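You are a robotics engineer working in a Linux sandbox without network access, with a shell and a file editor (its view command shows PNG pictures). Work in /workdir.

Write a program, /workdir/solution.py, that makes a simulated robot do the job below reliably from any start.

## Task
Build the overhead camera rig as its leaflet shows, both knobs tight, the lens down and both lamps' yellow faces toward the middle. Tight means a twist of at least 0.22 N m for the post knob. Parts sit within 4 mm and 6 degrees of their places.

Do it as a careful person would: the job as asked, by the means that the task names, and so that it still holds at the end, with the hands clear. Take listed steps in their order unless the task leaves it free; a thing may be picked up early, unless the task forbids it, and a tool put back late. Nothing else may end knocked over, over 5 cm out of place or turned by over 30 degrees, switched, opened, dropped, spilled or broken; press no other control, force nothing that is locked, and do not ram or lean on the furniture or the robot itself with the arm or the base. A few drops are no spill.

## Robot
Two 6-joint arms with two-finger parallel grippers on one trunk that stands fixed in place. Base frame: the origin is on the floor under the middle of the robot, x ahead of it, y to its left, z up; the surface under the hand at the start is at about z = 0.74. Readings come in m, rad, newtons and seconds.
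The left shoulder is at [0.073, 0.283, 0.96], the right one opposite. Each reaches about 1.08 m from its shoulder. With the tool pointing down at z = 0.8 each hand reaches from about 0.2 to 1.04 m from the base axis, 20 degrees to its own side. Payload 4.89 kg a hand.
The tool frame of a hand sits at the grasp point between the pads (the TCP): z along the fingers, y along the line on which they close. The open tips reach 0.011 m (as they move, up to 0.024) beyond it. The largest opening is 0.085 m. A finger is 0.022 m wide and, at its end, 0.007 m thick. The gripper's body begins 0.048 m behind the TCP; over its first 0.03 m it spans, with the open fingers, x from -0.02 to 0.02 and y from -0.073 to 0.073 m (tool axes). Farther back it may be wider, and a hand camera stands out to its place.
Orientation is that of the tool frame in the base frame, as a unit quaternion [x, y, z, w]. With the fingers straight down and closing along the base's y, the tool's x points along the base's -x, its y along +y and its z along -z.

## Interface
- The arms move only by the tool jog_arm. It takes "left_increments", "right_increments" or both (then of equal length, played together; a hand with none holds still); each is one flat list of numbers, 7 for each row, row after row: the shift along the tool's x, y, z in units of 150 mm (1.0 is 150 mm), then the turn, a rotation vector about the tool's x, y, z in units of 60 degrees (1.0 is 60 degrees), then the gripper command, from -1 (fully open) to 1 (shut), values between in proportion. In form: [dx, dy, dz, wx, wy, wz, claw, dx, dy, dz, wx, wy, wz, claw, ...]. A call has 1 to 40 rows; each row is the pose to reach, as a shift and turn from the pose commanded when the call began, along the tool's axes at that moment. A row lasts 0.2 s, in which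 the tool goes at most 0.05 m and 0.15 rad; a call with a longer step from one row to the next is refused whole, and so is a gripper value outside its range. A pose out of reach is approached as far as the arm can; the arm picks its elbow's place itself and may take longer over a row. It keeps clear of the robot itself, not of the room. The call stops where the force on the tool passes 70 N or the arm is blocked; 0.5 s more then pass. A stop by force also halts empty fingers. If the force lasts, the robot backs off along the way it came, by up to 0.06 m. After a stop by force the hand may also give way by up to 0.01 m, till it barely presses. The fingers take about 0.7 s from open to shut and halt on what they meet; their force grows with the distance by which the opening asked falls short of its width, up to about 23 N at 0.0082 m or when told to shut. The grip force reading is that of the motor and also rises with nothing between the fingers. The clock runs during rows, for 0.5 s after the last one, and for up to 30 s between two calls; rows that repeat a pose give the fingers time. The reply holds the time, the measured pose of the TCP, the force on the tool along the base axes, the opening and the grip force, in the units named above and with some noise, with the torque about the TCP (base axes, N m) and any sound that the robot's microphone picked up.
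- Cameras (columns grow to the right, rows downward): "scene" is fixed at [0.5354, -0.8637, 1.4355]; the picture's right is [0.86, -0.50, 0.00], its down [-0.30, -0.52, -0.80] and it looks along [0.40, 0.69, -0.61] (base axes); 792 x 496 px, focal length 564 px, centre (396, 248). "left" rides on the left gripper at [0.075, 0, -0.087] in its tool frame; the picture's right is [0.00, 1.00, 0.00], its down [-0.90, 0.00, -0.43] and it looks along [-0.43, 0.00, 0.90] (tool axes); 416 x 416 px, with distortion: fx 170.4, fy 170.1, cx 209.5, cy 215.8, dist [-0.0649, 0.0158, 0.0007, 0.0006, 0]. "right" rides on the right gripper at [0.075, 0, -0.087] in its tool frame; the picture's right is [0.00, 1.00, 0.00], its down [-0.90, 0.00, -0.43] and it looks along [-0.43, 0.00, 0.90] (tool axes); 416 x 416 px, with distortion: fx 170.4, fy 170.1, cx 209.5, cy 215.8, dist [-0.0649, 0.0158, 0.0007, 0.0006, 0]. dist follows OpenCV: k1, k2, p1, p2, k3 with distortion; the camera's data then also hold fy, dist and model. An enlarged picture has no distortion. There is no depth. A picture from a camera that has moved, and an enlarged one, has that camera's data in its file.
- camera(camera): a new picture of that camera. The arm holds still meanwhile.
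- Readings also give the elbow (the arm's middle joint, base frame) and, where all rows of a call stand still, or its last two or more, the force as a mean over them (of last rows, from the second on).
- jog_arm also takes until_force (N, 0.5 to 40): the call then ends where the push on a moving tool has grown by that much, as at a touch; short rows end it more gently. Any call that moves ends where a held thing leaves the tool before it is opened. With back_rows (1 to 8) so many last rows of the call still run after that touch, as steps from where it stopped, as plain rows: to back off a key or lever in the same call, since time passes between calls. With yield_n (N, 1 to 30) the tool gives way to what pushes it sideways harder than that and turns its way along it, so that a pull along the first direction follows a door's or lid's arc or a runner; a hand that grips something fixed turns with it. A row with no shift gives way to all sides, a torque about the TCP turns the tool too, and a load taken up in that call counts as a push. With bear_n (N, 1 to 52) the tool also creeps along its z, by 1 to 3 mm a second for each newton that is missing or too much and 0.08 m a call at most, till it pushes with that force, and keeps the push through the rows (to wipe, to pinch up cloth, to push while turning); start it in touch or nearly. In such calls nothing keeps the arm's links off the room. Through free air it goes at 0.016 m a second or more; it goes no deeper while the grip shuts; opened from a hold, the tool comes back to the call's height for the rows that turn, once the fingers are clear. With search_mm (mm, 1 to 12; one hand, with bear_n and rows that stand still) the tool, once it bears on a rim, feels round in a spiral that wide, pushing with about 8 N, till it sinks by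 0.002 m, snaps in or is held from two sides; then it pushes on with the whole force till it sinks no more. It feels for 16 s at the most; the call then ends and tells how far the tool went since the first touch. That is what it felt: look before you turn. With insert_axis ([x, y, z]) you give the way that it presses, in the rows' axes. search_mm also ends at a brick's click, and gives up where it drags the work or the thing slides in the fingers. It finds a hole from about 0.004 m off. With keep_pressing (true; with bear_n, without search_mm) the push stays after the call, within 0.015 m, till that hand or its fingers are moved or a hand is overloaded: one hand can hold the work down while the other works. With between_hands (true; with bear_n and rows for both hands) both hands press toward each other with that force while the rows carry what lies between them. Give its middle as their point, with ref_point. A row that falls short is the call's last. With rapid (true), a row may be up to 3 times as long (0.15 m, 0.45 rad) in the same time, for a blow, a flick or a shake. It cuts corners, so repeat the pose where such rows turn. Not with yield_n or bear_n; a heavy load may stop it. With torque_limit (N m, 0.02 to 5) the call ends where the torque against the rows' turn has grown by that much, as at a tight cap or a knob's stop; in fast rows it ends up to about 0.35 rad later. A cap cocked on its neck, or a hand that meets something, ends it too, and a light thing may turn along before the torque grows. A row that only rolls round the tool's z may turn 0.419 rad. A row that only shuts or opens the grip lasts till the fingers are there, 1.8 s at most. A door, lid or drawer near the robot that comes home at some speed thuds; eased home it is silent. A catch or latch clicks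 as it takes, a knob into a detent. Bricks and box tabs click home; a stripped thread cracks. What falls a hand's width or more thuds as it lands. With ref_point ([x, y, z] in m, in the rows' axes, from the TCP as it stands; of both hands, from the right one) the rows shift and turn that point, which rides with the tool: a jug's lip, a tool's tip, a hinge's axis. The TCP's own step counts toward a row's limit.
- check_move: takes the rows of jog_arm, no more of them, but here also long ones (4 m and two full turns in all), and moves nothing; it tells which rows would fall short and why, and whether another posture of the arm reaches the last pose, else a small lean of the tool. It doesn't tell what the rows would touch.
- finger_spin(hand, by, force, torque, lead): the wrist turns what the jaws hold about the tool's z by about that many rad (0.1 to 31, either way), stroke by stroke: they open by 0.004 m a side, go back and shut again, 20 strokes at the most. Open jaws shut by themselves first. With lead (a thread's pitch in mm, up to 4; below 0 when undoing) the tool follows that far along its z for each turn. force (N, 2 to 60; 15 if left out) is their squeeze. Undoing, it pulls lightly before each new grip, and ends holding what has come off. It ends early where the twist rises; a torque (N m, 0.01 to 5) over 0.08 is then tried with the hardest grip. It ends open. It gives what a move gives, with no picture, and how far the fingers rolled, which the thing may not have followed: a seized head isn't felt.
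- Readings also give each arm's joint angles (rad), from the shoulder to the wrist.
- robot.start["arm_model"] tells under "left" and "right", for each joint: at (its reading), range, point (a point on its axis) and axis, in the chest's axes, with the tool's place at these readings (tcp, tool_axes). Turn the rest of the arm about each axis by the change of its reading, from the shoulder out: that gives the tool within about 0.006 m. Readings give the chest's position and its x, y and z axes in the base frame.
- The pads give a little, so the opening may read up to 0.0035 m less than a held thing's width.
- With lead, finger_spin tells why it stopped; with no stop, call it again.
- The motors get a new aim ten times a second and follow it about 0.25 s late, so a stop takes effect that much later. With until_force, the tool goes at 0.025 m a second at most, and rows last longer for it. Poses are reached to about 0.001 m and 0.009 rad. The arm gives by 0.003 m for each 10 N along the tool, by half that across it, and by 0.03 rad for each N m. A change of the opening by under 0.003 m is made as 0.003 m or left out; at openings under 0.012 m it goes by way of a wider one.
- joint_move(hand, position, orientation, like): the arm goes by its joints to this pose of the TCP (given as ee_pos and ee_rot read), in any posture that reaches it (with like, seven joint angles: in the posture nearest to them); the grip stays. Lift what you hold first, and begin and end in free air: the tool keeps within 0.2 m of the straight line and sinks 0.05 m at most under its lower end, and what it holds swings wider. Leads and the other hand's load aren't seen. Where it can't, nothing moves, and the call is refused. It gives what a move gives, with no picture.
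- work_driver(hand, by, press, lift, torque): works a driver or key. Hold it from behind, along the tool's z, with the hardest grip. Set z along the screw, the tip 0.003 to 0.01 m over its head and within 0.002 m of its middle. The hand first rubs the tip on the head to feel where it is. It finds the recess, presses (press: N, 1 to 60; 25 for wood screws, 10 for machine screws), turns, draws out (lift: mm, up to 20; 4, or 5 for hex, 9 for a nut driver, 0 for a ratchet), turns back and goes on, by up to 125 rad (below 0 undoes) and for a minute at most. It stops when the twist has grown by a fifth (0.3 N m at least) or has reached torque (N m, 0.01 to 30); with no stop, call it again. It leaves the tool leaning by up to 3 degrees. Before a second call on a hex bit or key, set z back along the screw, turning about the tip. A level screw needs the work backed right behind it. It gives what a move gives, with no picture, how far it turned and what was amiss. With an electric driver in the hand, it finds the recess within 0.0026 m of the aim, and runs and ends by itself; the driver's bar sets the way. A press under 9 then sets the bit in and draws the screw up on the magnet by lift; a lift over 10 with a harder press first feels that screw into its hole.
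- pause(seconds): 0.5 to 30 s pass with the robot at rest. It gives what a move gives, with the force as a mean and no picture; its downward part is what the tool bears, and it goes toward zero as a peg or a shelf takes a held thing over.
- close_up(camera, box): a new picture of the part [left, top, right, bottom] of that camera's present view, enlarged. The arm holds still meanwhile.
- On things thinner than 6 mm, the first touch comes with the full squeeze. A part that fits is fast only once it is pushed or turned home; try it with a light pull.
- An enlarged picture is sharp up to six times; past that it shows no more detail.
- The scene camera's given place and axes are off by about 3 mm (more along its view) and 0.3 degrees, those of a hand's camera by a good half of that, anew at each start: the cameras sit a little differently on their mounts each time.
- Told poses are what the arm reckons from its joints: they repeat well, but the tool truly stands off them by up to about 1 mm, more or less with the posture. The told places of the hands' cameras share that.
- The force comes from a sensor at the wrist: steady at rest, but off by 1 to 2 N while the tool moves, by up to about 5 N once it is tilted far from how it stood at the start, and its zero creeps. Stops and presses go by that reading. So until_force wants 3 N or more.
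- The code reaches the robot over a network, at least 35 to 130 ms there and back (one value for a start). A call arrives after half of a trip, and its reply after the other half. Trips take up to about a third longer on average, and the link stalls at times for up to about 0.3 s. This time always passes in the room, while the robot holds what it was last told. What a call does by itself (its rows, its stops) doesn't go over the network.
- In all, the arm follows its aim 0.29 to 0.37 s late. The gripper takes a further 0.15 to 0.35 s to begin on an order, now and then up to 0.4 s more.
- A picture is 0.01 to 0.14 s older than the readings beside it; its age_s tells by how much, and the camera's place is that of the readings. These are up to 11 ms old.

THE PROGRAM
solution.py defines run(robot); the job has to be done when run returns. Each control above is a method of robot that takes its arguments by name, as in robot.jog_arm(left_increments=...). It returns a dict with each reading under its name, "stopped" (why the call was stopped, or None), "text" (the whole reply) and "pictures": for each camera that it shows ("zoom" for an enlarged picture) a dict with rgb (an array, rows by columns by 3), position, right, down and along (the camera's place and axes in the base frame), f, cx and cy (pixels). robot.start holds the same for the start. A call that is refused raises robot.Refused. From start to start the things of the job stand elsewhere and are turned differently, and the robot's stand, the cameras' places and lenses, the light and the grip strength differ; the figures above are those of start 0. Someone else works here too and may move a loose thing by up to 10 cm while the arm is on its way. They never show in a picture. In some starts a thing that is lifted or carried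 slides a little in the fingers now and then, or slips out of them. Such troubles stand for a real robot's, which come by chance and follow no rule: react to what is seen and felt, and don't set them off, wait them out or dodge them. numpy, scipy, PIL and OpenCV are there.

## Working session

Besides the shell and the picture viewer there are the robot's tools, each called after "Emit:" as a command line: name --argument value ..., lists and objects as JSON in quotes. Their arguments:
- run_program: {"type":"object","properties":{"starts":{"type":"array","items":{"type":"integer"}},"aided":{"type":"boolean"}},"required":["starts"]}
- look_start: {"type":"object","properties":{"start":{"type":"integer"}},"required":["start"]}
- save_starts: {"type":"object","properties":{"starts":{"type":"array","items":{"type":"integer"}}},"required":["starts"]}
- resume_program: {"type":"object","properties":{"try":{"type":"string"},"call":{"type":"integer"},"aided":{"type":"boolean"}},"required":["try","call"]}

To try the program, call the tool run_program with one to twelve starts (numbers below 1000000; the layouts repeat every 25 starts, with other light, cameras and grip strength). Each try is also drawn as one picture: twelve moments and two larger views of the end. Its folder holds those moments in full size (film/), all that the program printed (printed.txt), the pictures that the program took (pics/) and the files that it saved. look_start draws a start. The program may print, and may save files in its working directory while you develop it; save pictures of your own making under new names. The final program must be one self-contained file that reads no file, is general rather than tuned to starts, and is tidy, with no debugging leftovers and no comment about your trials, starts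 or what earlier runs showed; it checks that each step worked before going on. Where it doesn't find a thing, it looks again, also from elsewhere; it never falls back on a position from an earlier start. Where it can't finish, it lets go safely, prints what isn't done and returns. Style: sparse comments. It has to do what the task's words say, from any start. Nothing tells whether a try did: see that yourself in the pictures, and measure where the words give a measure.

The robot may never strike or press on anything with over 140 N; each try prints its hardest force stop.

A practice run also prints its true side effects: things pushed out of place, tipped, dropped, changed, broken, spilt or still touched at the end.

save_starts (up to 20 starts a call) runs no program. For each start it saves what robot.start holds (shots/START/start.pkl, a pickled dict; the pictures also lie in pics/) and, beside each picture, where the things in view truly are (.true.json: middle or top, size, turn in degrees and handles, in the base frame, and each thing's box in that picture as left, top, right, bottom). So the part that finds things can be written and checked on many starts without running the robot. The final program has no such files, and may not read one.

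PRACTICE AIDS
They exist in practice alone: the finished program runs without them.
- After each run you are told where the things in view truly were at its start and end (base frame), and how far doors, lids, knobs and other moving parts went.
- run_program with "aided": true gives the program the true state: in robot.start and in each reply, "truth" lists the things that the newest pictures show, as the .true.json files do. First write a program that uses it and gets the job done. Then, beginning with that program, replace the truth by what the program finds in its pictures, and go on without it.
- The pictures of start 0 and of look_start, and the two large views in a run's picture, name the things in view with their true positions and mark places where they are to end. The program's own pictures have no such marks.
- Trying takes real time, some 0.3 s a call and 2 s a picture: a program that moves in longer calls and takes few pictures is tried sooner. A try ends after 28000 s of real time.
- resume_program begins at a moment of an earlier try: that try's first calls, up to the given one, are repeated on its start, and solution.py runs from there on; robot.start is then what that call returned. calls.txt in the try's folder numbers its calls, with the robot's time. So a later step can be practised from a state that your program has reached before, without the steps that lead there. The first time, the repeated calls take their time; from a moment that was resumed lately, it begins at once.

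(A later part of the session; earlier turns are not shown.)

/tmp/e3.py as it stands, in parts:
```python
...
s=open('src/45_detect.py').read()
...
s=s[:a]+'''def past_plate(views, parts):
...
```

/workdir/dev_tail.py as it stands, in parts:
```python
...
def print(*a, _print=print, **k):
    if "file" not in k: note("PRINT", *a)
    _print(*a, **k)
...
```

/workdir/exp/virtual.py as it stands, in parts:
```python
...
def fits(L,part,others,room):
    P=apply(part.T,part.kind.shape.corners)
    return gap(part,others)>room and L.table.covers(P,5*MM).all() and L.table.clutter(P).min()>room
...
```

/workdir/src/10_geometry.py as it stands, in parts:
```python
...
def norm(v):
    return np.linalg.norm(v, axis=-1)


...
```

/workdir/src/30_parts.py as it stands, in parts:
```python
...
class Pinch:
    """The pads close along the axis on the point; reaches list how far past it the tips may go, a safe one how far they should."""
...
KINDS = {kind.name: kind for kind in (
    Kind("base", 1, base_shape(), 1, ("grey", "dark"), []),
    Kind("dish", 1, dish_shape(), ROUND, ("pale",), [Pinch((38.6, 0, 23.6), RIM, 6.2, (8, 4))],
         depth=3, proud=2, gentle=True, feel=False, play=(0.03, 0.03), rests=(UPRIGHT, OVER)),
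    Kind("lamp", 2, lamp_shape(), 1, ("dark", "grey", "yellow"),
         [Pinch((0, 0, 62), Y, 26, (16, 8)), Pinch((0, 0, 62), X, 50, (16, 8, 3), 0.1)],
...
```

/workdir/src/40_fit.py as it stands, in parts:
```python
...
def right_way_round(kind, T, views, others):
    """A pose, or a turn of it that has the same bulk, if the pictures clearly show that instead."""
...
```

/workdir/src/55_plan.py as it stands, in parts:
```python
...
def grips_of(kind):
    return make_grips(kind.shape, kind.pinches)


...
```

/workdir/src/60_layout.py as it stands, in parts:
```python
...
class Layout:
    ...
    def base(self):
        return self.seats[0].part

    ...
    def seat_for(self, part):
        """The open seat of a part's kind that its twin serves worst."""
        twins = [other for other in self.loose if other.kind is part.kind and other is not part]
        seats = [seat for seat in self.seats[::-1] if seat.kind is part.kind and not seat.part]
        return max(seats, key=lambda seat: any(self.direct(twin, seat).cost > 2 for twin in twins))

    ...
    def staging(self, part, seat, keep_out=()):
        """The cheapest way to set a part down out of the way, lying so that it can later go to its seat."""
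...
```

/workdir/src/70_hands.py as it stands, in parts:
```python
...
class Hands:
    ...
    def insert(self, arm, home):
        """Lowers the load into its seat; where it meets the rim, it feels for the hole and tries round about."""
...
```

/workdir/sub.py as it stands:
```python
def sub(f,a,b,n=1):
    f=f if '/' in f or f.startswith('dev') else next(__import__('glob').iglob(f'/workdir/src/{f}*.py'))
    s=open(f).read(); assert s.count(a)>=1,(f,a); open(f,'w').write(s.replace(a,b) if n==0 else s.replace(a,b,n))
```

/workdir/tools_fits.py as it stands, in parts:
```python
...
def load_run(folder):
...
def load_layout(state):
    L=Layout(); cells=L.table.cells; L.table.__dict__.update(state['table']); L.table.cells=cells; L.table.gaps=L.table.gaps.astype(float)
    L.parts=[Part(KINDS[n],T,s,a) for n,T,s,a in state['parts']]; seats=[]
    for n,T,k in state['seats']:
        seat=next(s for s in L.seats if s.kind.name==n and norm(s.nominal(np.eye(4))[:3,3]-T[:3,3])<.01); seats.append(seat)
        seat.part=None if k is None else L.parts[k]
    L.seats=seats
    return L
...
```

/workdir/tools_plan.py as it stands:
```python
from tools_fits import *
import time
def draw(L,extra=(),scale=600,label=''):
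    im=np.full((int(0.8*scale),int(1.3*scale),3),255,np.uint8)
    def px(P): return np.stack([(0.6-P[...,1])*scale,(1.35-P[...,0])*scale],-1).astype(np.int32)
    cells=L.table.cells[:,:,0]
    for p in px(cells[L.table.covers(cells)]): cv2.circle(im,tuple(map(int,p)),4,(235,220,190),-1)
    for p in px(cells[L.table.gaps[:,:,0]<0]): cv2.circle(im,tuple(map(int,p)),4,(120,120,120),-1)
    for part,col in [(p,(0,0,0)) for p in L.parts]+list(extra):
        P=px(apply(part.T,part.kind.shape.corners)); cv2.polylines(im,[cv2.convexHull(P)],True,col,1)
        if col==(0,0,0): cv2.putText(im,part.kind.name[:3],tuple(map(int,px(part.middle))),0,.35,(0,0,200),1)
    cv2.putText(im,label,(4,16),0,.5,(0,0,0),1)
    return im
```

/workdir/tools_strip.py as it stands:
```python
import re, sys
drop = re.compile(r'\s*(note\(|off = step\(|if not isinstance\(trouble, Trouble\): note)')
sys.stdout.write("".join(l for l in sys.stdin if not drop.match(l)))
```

```bash
cd /workdir && python3 - <<'E'
from sub import sub
sub('30','''ROUND = 24
''','''def spare_pinch(point, axis, width, reaches=(7, 2)):
    """A pinch for when a part lies so that the better ones are barred."""
    return Pinch(point, axis, width, reaches, 1.5, tuple(range(0, 360, 15)))


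ROUND = 24
''')
sub('30','''         [Pinch((0, 0, 62), Y, 26, (16, 8)), Pinch((0, 0, 62), X, 50, (16, 8, 3), 0.1)],
''','''         [Pinch((0, 0, 62), Y, 26, (16, 8)), Pinch((0, 0, 62), X, 50, (16, 8, 3), 0.1)]
         + [spare_pinch((0, 0, z), axis, width) for z in (30, 75) for axis, width in ((X, 50), (Y, 26))]
         + [spare_pinch((0, 0, 6), axis, 25.6) for axis in (X, Y)],
''')
sub('30','''         [Pinch((0, 0, 21), Y, 33.6, (10, 5)), Pinch((0, 0, 21), X, 57.6, (10, 5), 0.2)],
''','''         [Pinch((0, 0, 21), Y, 33.6, (10, 5)), Pinch((0, 0, 21), X, 57.6, (10, 5), 0.2)]
         + [spare_pinch((x, 0, 16), Y, 33.6) for x in (-20, 20)] + [spare_pinch((0, 0, 10), X, 57.6)],
''')
sub('30','''abs(x) / 50, safe=4) for x in (0, -25, 25)],
''','''abs(x) / 50, safe=4) for x in (0, -25, 25)]
         + [spare_pinch((x, 0, 5), Y, 50, (4.6, 1)) for x in (-50, 50)],
''')
sub('30','''("dark", "grey", "pale"), [Pinch((0, 0, 45), Y, 18, (14, 7, 4, 1))],
''','''("dark", "grey", "pale"),
         [Pinch((0, 0, 45), Y, 18, (14, 7, 4, 1)), spare_pinch((0, 0, 59), Y, 18), spare_pinch((0, 0, 9), Y, 26)],
''')
sub('30','''[Pinch((0, 0, 20), Y, 36, (10, 6))],
''','''[Pinch((0, 0, 20), Y, 36, (10, 6)), spare_pinch((0, 0, 21.3), Z, 42.6, (10, 6))],
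''')
E
cat > /tmp/s4.py <<'E'
import sys,time,os; sys.path.insert(0,'/workdir')
from tools_plan import *
print({k:len(grips_of(v).costs) for k,v in KINDS.items() if v.pinches})
def test(run,call,name):
    D=pickle.load(open(f'/workdir/runs/{run}/fits.pkl','rb')); L=load_layout(D['states'][call])
    K=KINDS[name]; part=[p for p in L.loose if p.kind is K]; part=min(part,key=lambda p:norm(p.middle-L.base.middle)) 
    t=time.time(); s=L.staging(part,L.seat_for(part)); print(run,name,'staging',s.cost,len(s.carries),round(time.time()-t))
test('035_start203',251,'lamp');test('035_start209',432,'hood');test('035_start207',975,'windscreen')
E
python3 /tmp/s4.py 2>&1 | cut -c1-200 | tail; cat > /tmp/h.py <<'E'
import sys,time,os; sys.path.insert(0,'/workdir')
from tools_fits import *
K=KINDS['hood']
for run in sorted(glob.glob('/workdir/runs/03[345]_start*')):
    D=load_run(run); out=[]
    for e in D['fits']:
        if e['kind']=='hood' and e['why'] in('fit_resting','measure_fixed') and len(e['views'])==2:
            U=right_way_round(K,e['fit'],[D['view'][n] for n in e['views']],e['bodies'])
            if U is not e['fit']: out.append(f"{e['call']}{e['why'][:3]}:{U[2,2]:.0f}")
    if out: print(run[-8:],*out[:12],flush=True)
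E
python3 /tmp/h.py | cut -c1-200
```

```text
{'dish': 48, 'lamp': 830, 'hood': 576, 'post': 1414, 'bar': 776, 'knob': 384, 'cradle': 1236, 'camera': 1124, 'microphone': 428, 'windscreen': 240}
035_start203 lamp staging 3.572396874695078 2 3
035_start209 hood staging 3.2397907904789074 2 3
035_start207 windscreen staging inf 0 1
start202 480fit:-0 662fit:0 714fit:0 730mea:-1 761fit:-0 772fit:-0 778fit:-0 794mea:1 819fit:0 830fit:0 836fit:0 876fit:-0
start209 451fit:0 465fit:-0 472fit:0 478fit:-0 485fit:0 491fit:-0 498fit:-0 505fit:0 557fit:0
```

```bash
cd /workdir && ls && cat build.sh par.sh virt.sh && ls versions runs src
```

```text
__pycache__
build.sh
colours.pkl
dev_colour.py
dev_colour2.py
dev_common.py
dev_detect.py
dev_dims.py
dev_dims2.py
dev_mosaic.py
dev_pads.py
dev_plan.py
dev_tail.py
dims.pkl
exp
par.sh
pics
runs
scenes
shots
solution.py
src
start0
sub.py
tools_fits.py
tools_log.sh
tools_map.py
tools_plan.py
tools_resume.py
tools_sheet.py
tools_strip.py
tools_truth.py
tools_vis.py
true_poses.pkl
versions
virt.sh
#!/bin/bash
# ./build.sh -> dev build with logging; ./build.sh final -> clean build
cd /workdir
if [ "$1" = final ]; then cat src/*.py | python3 tools_strip.py > solution.py; else cat src/*.py dev_tail.py $1 > solution.py; fi
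python3 -m py_compile solution.py && wc -l solution.py
#!/bin/bash
export OMP_NUM_THREADS=1
python3 $1 0 1 2 3 4 5 > /tmp/a.txt 2>&1 & python3 $1 6 7 8 9 10 11 > /tmp/b.txt 2>&1; wait; cat /tmp/a.txt /tmp/b.txt
#!/bin/bash
# virt.sh A B drops : two seed lists in parallel
cd /workdir; (python3 exp/virtual.py $1 $3 > /tmp/v1.txt 2>&1 & python3 exp/virtual.py $2 $3 > /tmp/v2.txt 2>&1; wait); cat /tmp/v1.txt /tmp/v2.txt | grep -E "${4:-.}" | cut -c1-260 | head -${5:-50}; cat /tmp/v1.txt /tmp/v2.txt | awk '$2=="ok"{a++} $2=="FAIL"{b++} END{print a+0" ok",b+0" failed"}'
runs:
002_start0
003_start0
004_start0
005_start0
006_start0
006_start1
006_start10
006_start11
006_start2
006_start3
006_start4
006_start5
006_start6
006_start7
006_start8
006_start9
007_start5
008_start0
008_start2
008_start5
009_start5
010_start5
011_start5
012_start5
013_start5
014_start0
015_start0
015_start1
015_start10
015_start11
015_start2
015_start3
015_start4
015_start5
015_start6
015_start7
015_start8
015_start9
016_start2
017_start2
018_start2
018_start4
019_start2
019_start4
020_start2
021_start0
021_start1
021_start10
021_start11
021_start3
021_start5
021_start6
021_start7
021_start8
021_start9
022_start5
022_start7
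023_start5
023_start7
024_start3
024_start5
024_start7
025_start0
025_start1
025_start10
025_start2
025_start3
025_start4
025_start5
025_start6
025_start7
025_start8
026_start25
026_start26
026_start27
026_start28
026_start29
026_start30
026_start31
026_start32
026_start33
026_start34
027_start22
027_start23
027_start24
027_start35
027_start36
028_start47
028_start50
028_start51
028_start53
028_start55
028_start56
028_start58
028_start60
029_start50
030_start48
030_start49
030_start52
030_start54
030_start57
030_start59
030_start61
030_start72
030_start75
030_start76
031_start0
031_start1
031_start11
031_start2
031_start3
031_start6
031_start7
031_start9
032_start12
032_start13
032_start14
032_start15
032_start16
032_start17
032_start18
032_start19
032_start20
032_start21
033_start37
033_start38
033_start39
033_start40
033_start41
033_start42
033_start43
033_start44
033_start62
033_start67
034_start100
034_start101
034_start45
034_start46
034_start73
034_start74
034_start77
034_start78
034_start79
034_start97
035_start200
035_start201
035_start202
035_start203
035_start204
035_start205
035_start206
035_start207
035_start208
035_start209

src:
10_geometry.py
20_shape.py
30_parts.py
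35_kinematics.py
40_fit.py
45_detect.py
50_arm.py
55_plan.py
60_layout.py
70_hands.py
80_job.py

versions:
src_021
src_026
src_028
src_030
src_031
src_032
src_033
src_035
```

```bash
cd /workdir
./par.sh dev_detect.py 2>&1 | cut -c1-220 | tail -40
```

```text
0 21s 15 base0.57 bar0.49!4mm came0.75 dish0.66 crad0.62 knob0.62!4mm knob0.59!4mm wind0.56 hood0.73 hood0.55 post0.61 post0.57 lamp0.71 lamp0.62!3mm micr0.39 0.59 1.3
1 21s 15 base0.66 bar0.71 came0.76 dish0.69 crad0.60 knob0.61 knob0.60 wind0.55 hood0.79 hood0.72 post0.59 post0.57 lamp0.83 lamp0.59 micr0.35 0.59 1.29
2 21s 15 base0.59 bar0.46 came0.93 dish0.66 crad0.56 knob0.60 knob0.56 wind0.60 hood0.73 hood0.68 post0.59 post0.56 lamp0.67 lamp0.60 micr0.55 0.59 1.29
3 19s 15 base0.67 bar0.64 came0.82 dish0.70 crad0.63 knob0.68 knob0.66 wind0.67 hood0.76 hood0.70 post0.57 post0.53 lamp0.47 lamp0.45 micr0.64 0.59 1.29
4 19s 15 base0.62 bar0.65 came0.88 dish0.70 crad0.62 knob0.65 knob0.64 wind0.61 hood0.72 hood0.71 post0.59 post0.52 lamp0.81 lamp0.62 micr0.46 0.59 1.29
5 19s 15 base0.58 bar0.64!3mm came0.67 dish0.68 crad0.58 knob0.59 knob0.57 wind0.48 hood0.71 hood0.68 post0.57 post0.55 lamp0.77 lamp0.54 micr0.53 0.59 1.29
6 19s 15 base0.60 bar0.60 came0.90 dish0.73 crad0.58 knob0.60 knob0.60 wind0.49 hood0.72 hood0.70 post0.55 post0.51 lamp0.71 lamp0.64 micr0.54 0.59 1.29
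7 24s 15 base0.55 bar0.40 came0.86 dish0.60 crad0.55!7mm knob0.64 knob0.63 wind0.71 hood0.71 hood0.53 post0.54 post0.45 lamp0.72 lamp0.50!8deg micr0.52 0.59 1.29
8 19s 15 base0.63 bar0.60 came0.92 dish0.56!5mm crad0.63 knob0.62 knob0.60!3mm wind0.59 hood0.71 hood0.66 post0.55 post0.54 lamp0.79 lamp0.58 micr0.52 0.59 1.3
9 18s 15 base0.66 bar0.69 came0.81 dish0.79 crad0.62 knob0.66!3mm knob0.65 wind0.62 hood0.76 hood0.70 post0.63 post0.63 lamp0.86 lamp0.82 micr0.59 0.59 1.3
10 18s 15 base0.70 bar0.62 came0.78 dish0.72 crad0.68 knob0.67 knob0.62 wind0.63 hood0.78 hood0.77 post0.69 post0.62 lamp0.86 lamp0.63 micr0.53 0.59 1.3
11 19s 15 base0.66 bar0.66 came0.75 dish0.69 crad0.56 knob0.62 knob0.59 wind0.61 hood0.76 hood0.72 post0.61 post0.57 lamp0.83 lamp0.76 micr0.62 0.59 1.3
```

```bash
cd /workdir && cat src/80_job.py
```

```text
# ---------------------------------------------------------------- the job

SURVEY_SPOTS = {1: ((0.56, 0.42), (0.79, 0.42), (0.77, 0.12), (0.56, 0.12)),
                -1: ((0.56, -0.48), (0.79, -0.48), (0.77, -0.18), (0.56, -0.18))}
SURVEY_CHANGES = ((0, 0, 0), (-0.03, 0.05, 20), (0.0, -0.05, -20))
TILES = ((4, 10, 212, 218), (204, 10, 412, 218), (4, 130, 212, 338), (204, 130, 412, 338))
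TRIES = 6


class Job(Hands):
    def __init__(self, robot):
        super().__init__(robot)
        self.surveys = 0

    def pictures_of_table(self, side):
        arm, views = self.engage(side, OPEN), []
        dx, dy, turn = SURVEY_CHANGES[self.surveys % len(SURVEY_CHANGES)]
        R = rot(turn * DEG * Z) @ rot(-15 * DEG * Y) @ DOWN
        for x, y in SURVEY_SPOTS[side]:
            self.go(arm, pose(R, np.array([x + dx, y + dy, 1.15]) - R @ arm.mount[:3, 3]))
            if arm.mount is arm.told_mount:
                arm.calibrate()
            views += [arm.picture(box) for box in TILES]
        if arm.wood is None:
            arm.wood = wood_tone(views)
        for view in views:
            view.wood = arm.wood
        return views

    def pictures_round(self, spot):
        spot = np.r_[spot[:2], TABLE + 0.02]
        arm, views = self.engage(min(SIDES, key=lambda side: norm(spot - shoulder(side))), OPEN), []
        for lean in ((0, -40), (30, -15), (0, 15), (-30, -15)):
            R = rot(np.r_[lean, 0] * DEG) @ DOWN
            tools = np.array([pose(R, spot - R @ (arm.mount[:3, 3] + Z * away)) for away in (0.26, 0.32, 0.38)])
            for T in tools[self.space(arm).allows(tools, 0.025)][:1]:
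                self.go(arm, T)
                views.append(arm.look(padded(spot[None], 0.1)))
        return views

    def review(self, views):
        """Follows the base if it has shifted, and forgets loose parts that have gone and a dish knocked off its low ring."""
        layout, ring = self.layout, self.layout.seats[1]
        if len(layout.rig) == 1:
            layout.seats[0].part = None
        for part in layout.loose + [seat.part for seat in layout.seats[:2] if seat.part]:
            best = past_plate(views_of(part.kind, part.T, views), layout.besides(part))
            leeway = (3 * MM, 0.1) if part is ring.part else ()
            seen = fit_resting(part.kind, part.T, best, self.bodies_besides(part), 6 * MM, False, *leeway)[0]
            if part is layout.base:
                note("base seen", round(seen.score, 2), step(part.T, seen.T, part.T))
                if seen.score > 0.3 and apart(part.kind, seen.T, part.T)[0] > 2.5 * MM:
                    layout.move(part, seen.T)
            elif part is ring.part:
                note("dish seen", round(seen.score, 2), (seen.middle - part.middle) * 1000)
                if seen.score < 0.25 or not sits_right(part.kind, seen.T, part.T):
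                    ring.part = None
                    layout.forget(part)
            elif seen.score < 0.3 and not part.askew:
                note("gone", part.kind.name, round(seen.score, 2))
                layout.forget(part)

    def look_at_seats(self, views):
        """Finds missing parts that stand on their seats."""
        layout = self.layout
        for seat in layout.seats[1:]:
            if seat.kind in layout.missing and not seat.part and seat.on.part:
                home = seat.on.part.T @ seat.T
                fit = fit_edges(seat.kind.shape, home, views_of(seat.kind, home, views), home, [5 * MM] * 3 + [0] * 3,
                                [3 * MM, 3 * MM, 6 * MM, 0.03, 0.03, 0.1], self.bodies_besides())
                fill = colour_match(seat.kind, fit.T, views_of(seat.kind, home, views), self.bodies_besides())[0]
                note("at seat", seat.kind.name, round(fit.score, 2), fit.count, round(fill, 2))
                if fit.score > 0.42 and fill > (0.25 if seat.kind.name == "post" else 0.8):
                    layout.parts.append(Part(seat.kind, fit.T, askew=not sits_right(seat.kind, fit.T, home)))
                    seat.part = None if layout.parts[-1].askew else layout.parts[-1]

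    def survey(self):
        layout = self.layout
        views = [view for side in SIDES for view in self.pictures_of_table(side)]
        self.surveys += 1
        again = self.surveys > 1
        if not again:
            layout.table.map_outline(views)
        self.review(views)
        self.look_at_seats(views)
        if layout.missing and again:
            found = detect(views, layout.table, layout.missing, layout.parts, again)
            note("rough", [(part.kind.name, round(part.score, 2), part.middle * 1000, part.T[2, :3]) for part in found])
            sure = [part.kind for part in found if part.score > 0.4]
            spots = [spot for kind, spot in layout.traces.items() if layout.missing.count(kind) > sure.count(kind)]
            for spot in spots + [part.middle for part in found]:
                views += self.pictures_round(spot)
            self.look_at_seats(views)
        if layout.missing:
            found = detect(views, layout.table, layout.missing, layout.parts, again)
            note("found", [(part.kind.name, round(part.score, 2), part.middle * 1000, part.T[2, :3]) for part in found] if again else len(found))
            layout.parts += found
        layout.table.map_clutter(views, layout.parts)
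        if not bases_among(layout.parts):
            raise Trouble("the base is not found")
        layout.seats[0].part = bases_among(layout.parts)[0]

    def way_out(self, part):
        """For a part that cannot be moved: a neighbour to move first, or else the part once it is pushed round."""
        moved, staging = self.layout.clearing(part)
        if not staging.carries and self.push_round(part):
            staging = self.layout.staging(part, self.layout.seat_for(part))
        return moved, staging

    def stage(self, part, staging):
        """Sets a part down at another place on the table, or else a neighbour that is in the way."""
        if not staging.carries:
            part, staging = self.way_out(part)
            note("CLEAR", part.kind.name)
        if not staging.carries:
            raise Lost(part, "cannot be taken as it lies")
        first, last = staging.carries[0], staging.carries[-1]
        arm = self.engage(first.side, first.take_opening)
        if not self.take(arm, part, first):
            return False
        if last is not first:
            note("PASS", part.kind.name)
            self.hand_over(arm, first.put, last)
        self.set_down(self.arms[last.side], staging.place)
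        return True

    def drag(self, goal, hands):
        layout = self.layout
        for slack in np.linspace(1, 2.5, 6):
            shift, turn = apart(layout.base.kind, layout.base.T, goal)
            if shift < 5 * MM * slack and turn < 1.5 * DEG * slack:
                return
            way, holds = layout.drag(goal, hands)
            grips = {self.arms[side]: inverse(way[0]) @ tools[0] for side, (tools, _) in holds.items()}
            self.withdraw()
            for arm, grip in grips.items():
                arm.jaws(holds[arm.side][1].min())
                tool = layout.base.T @ grip
                fit = self.measure_fixed(arm, layout.base, [tool], tool[:3, 3], 0.1)
                if fit.score < 0.25:
                    raise Lost(layout.base)
                self.close_in(arm, layout.base, fit.T @ grip)
                arm.grip()
                if abs(arm.width - 30.8 * MM) > 3 * MM:
                    raise Trouble("the fingers did not get the socket")
            start = layout.base.T
            count = int(max(norm(apply(way[-1], SOCKETS) - apply(start, SOCKETS))) / 0.006) + 1
            poses = between(start, way[-1], np.minimum(np.arange(1, count + 3) / count, 1))
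            stopped = self.link.play({arm: list(poses @ inverse(start) @ arm.T) for arm in grips})
            note("  dragged", stopped, [arm.force for arm in grips])
            layout.move(layout.base, way[-1])
            for arm in grips:
                arm.jaws(holds[arm.side][1].min())
            views = []
            for arm in grips:
                arm.glide(backed(arm.T), step=0.01)
                views.append(arm.look(padded(outline_of(layout.base), 0.01)))
            seen = fit_resting(layout.base.kind, layout.base.T, views, self.bodies_besides(layout.base), 8 * MM, False)[0]
            note("  base", round(seen.score, 2), seen.T[:3, 3] * 1000, yaw_of(seen.T) / DEG)
            layout.move(layout.base, seen.T)
        raise Trouble("the base does not come to its place")

    def place_base(self):
        layout, awkward = self.layout, []
        for _ in range(12):
            pulled, layout.lane, blockers = layout.base_way(awkward)
            if not blockers:
                break
            part = blockers[0]
            staging = layout.staging(part, layout.seat_for(part))
            note("BLOCKER", part.kind.name, staging.cost)
            if staging.carries or part in awkward:
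                self.stage(part, staging)
            else:
                awkward.append(part)
        else:
            raise Trouble("the base's way does not come clear")
        self.drag(pulled, 1)
        self.drag(layout.site, 2)
        layout.lane = []
        layout.order_twins()

    def lift_leaners(self):
        """Lays down the parts that lie on others, the highest first, and looks at what they lay on."""
        layout = self.layout
        for _ in range(5):
            for part in sorted((part for part in layout.loose if part.askew), key=lambda part: -part.middle[2]):
                staging = layout.staging(part, layout.seat_for(part))
                note("LEANER", part.kind.name, staging.cost)
                if staging.carries:
                    break
            else:
                return
            if self.stage(part, staging):
                self.survey()

    def fetch_far_parts(self):
        """Brings forward what the rig would shut in."""
        layout = self.layout
        for part in layout.loose:
            seat = layout.seat_for(part)
            for _ in range(3):
                if not layout.shut_in(part, seat):
                    break
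                moved, staging = part, layout.staging(part, seat)
                if not staging.carries:
                    moved, staging = self.way_out(part)
                note("FETCH", moved.kind.name + "?" * (not staging.carries), staging.cost)
                if not staging.carries or (self.stage(moved, staging) and moved is part):
                    break

    def find_seat(self, arm, seat, tool):
        """Where a part has to end, as the arm that brings it sees the place."""
        home = seat.on.part.T @ seat.T
        mouth = home[:3, 3] + Z * seat.kind.depth * MM
        anchors = [(stud.part, apply(stud.part.T, Z * 192 * MM), 0.03) for stud in seat.studs]
        anchors = anchors or [(seat.on.part, mouth, 0.09 if seat.kind.name == "dish" else max(0.04, norm(seat.kind.shape.bounds[1, :2]) + 0.012))]
        found = []
        for part, site, radius in anchors:
            tools = [shifted(tool, (site - mouth) * share) for share in ((0, 0.4, 0.8, 1.2) if seat.studs else (0,))]
            fit = self.measure_fixed(arm, part, tools, site, radius)
            if fit.score < 0.25:
                raise Trouble(f"the {part.kind.name} is not where it was")
            found.append(apply(fit.T @ inverse(part.T), site))
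        along = found[1] - found[0] if seat.studs else (fit.T @ seat.T)[:3, 0]
        return flat(*(np.mean(found, axis=0) - Z * seat.kind.depth * MM), np.arctan2(along[1], along[0]))

    def mount(self, seat, part, carry):
        kind = part.kind
        arm = self.engage(carry.side, carry.take_opening)
        home = self.find_seat(arm, seat, carry.put)
        if not self.take(arm, part, carry):
            return
        turned, opening = self.bring(arm, home, kind.depth * MM + 6 * MM, seat.on.kind)
        self.insert(arm, turned)
        tool = arm.T
        seat.tight = kind.name == "knob" and self.tighten(arm, turned, kind.proud * MM)
        self.let_go(arm, opening)
        part.T, part.askew = home, False
        fit = self.measure_fixed(arm, part, [tool], part.middle, 0.2, doubt=True)
        note("  VERIFY", kind.name, round(fit.score, 2), (apply(fit.T, kind.middle) - part.middle) * 1000, round(apart(kind, fit.T, home)[1] / DEG, 1))
        if fit.score < 0.22:
            raise Lost(part)
        part.T, part.askew = fit.T, not sits_right(kind, fit.T, home)
        if part.askew:
            raise Trouble(f"the {kind.name} does not sit right")
        seat.part = part

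    def retighten(self, seat):
        """Turns a knob that is on its stud already."""
        layout, knob = self.layout, seat.part
        puts = layout.puts(seat, [part for part in layout.rig if part is not knob], layout.loose)
        side = min(SIDES, key=lambda side: puts[side].costs.min())
        best = puts[side].costs.argmin()
        arm, tool = self.engage(side, puts[side].openings[best]), puts[side].tools[best]
        knob.T = self.measure_fixed(arm, knob, [tool], knob.middle, 0.2).T
        self.close_in(arm, knob, shifted(tool, knob.T[:3, 3] - seat.nominal(layout.base.T)[:3, 3]))
        seat.tight = self.tighten(arm, knob.T, 0.0)
        self.let_go(arm, puts[side].openings[best])

    def assemble(self):
        layout = self.layout
        for kind in KINDS.values():
            if kind.name in ("dish", "post") and any(part.kind is kind for part in layout.loose):
                self.fetch_far_parts()
            for _ in range(8):
                undone = [seat for seat in layout.seats if seat.kind is kind and not seat.done]
                if not undone:
                    break
                if undone[0].part:
                    self.retighten(undone[0])
                    continue
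                if not any(part.kind is kind for part in layout.loose):
                    raise Trouble(f"the {kind.name} is not found")
                seat, part, carry = layout.pairing(kind)[0]
                staging = layout.staging(part, seat) if carry.cost > 2 else Staging()
                if np.isfinite(carry.cost) and carry.cost < staging.cost + 1:
                    note("MOUNT", kind.name, round(carry.cost, 2), carry.side, "lean", [round(angle_between(T[:3, 2], -Z) / DEG) for T in (carry.take, carry.put)], "t", self.link.readings["t"])
                    self.mount(seat, part, carry)
                else:
                    note("STAGE", kind.name, staging.cost)
                    self.stage(part, staging)
            else:
                raise Trouble(f"the {kind.name} does not get to its seat")

    def free_hands(self):
        for arm in sorted(self.arms.values(), key=lambda arm: arm.load is not None):
            if arm.load and arm.holds:
                try:
                    self.park(self.arms[-arm.side])
                    self.set_aside(arm)
                except Trouble as trouble:
                    note("aside failed", trouble)
                    if arm.load and arm.holds:
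                        self.drop_off(arm)
            if arm.load:
                self.layout.forget(arm.load)
                arm.load = None
            if arm.shut:
                arm.jaws(min(OPEN, arm.width + SLACKS[1]))
                arm.glide(backed(arm.T), step=0.005, until_force=10)

    def work(self):
        self.free_hands()
        self.survey()
        if self.layout.missing:
            self.survey()
        self.lift_leaners()
        if len(self.layout.rig) < 2:
            self.place_base()
        self.assemble()


def run(robot):
    job, failures = Job(robot), []
    while failures.count(len(job.layout.rig)) < TRIES:
        try:
            job.work()
            break
        except Exception as trouble:
            print("Trouble:", trouble)
            if not isinstance(trouble, Trouble): note(traceback.format_exc()[-900:])
            failures.append(len(job.layout.rig))
            if isinstance(trouble, Lost) and trouble.part not in job.layout.rig[1:]:
                job.layout.forget(trouble.part)
    for last in (job.free_hands, job.withdraw):
        try:
            last()
        except Trouble as trouble:
            print("Trouble:", trouble)
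    undone = [seat.kind.name for seat in job.layout.seats if not seat.done]
    print("Not done: " + ", ".join(undone) if undone else "The rig is built.")
```

```bash
cd /workdir && cp -r src versions/src_036 && timeout 575 ./virt.sh 12,13,14,15,16,17,18,19,20,21,22,23,24, 0,1,2,3,4,5,6,7,8,9,10,11, 0
```

```text
(no output)
```

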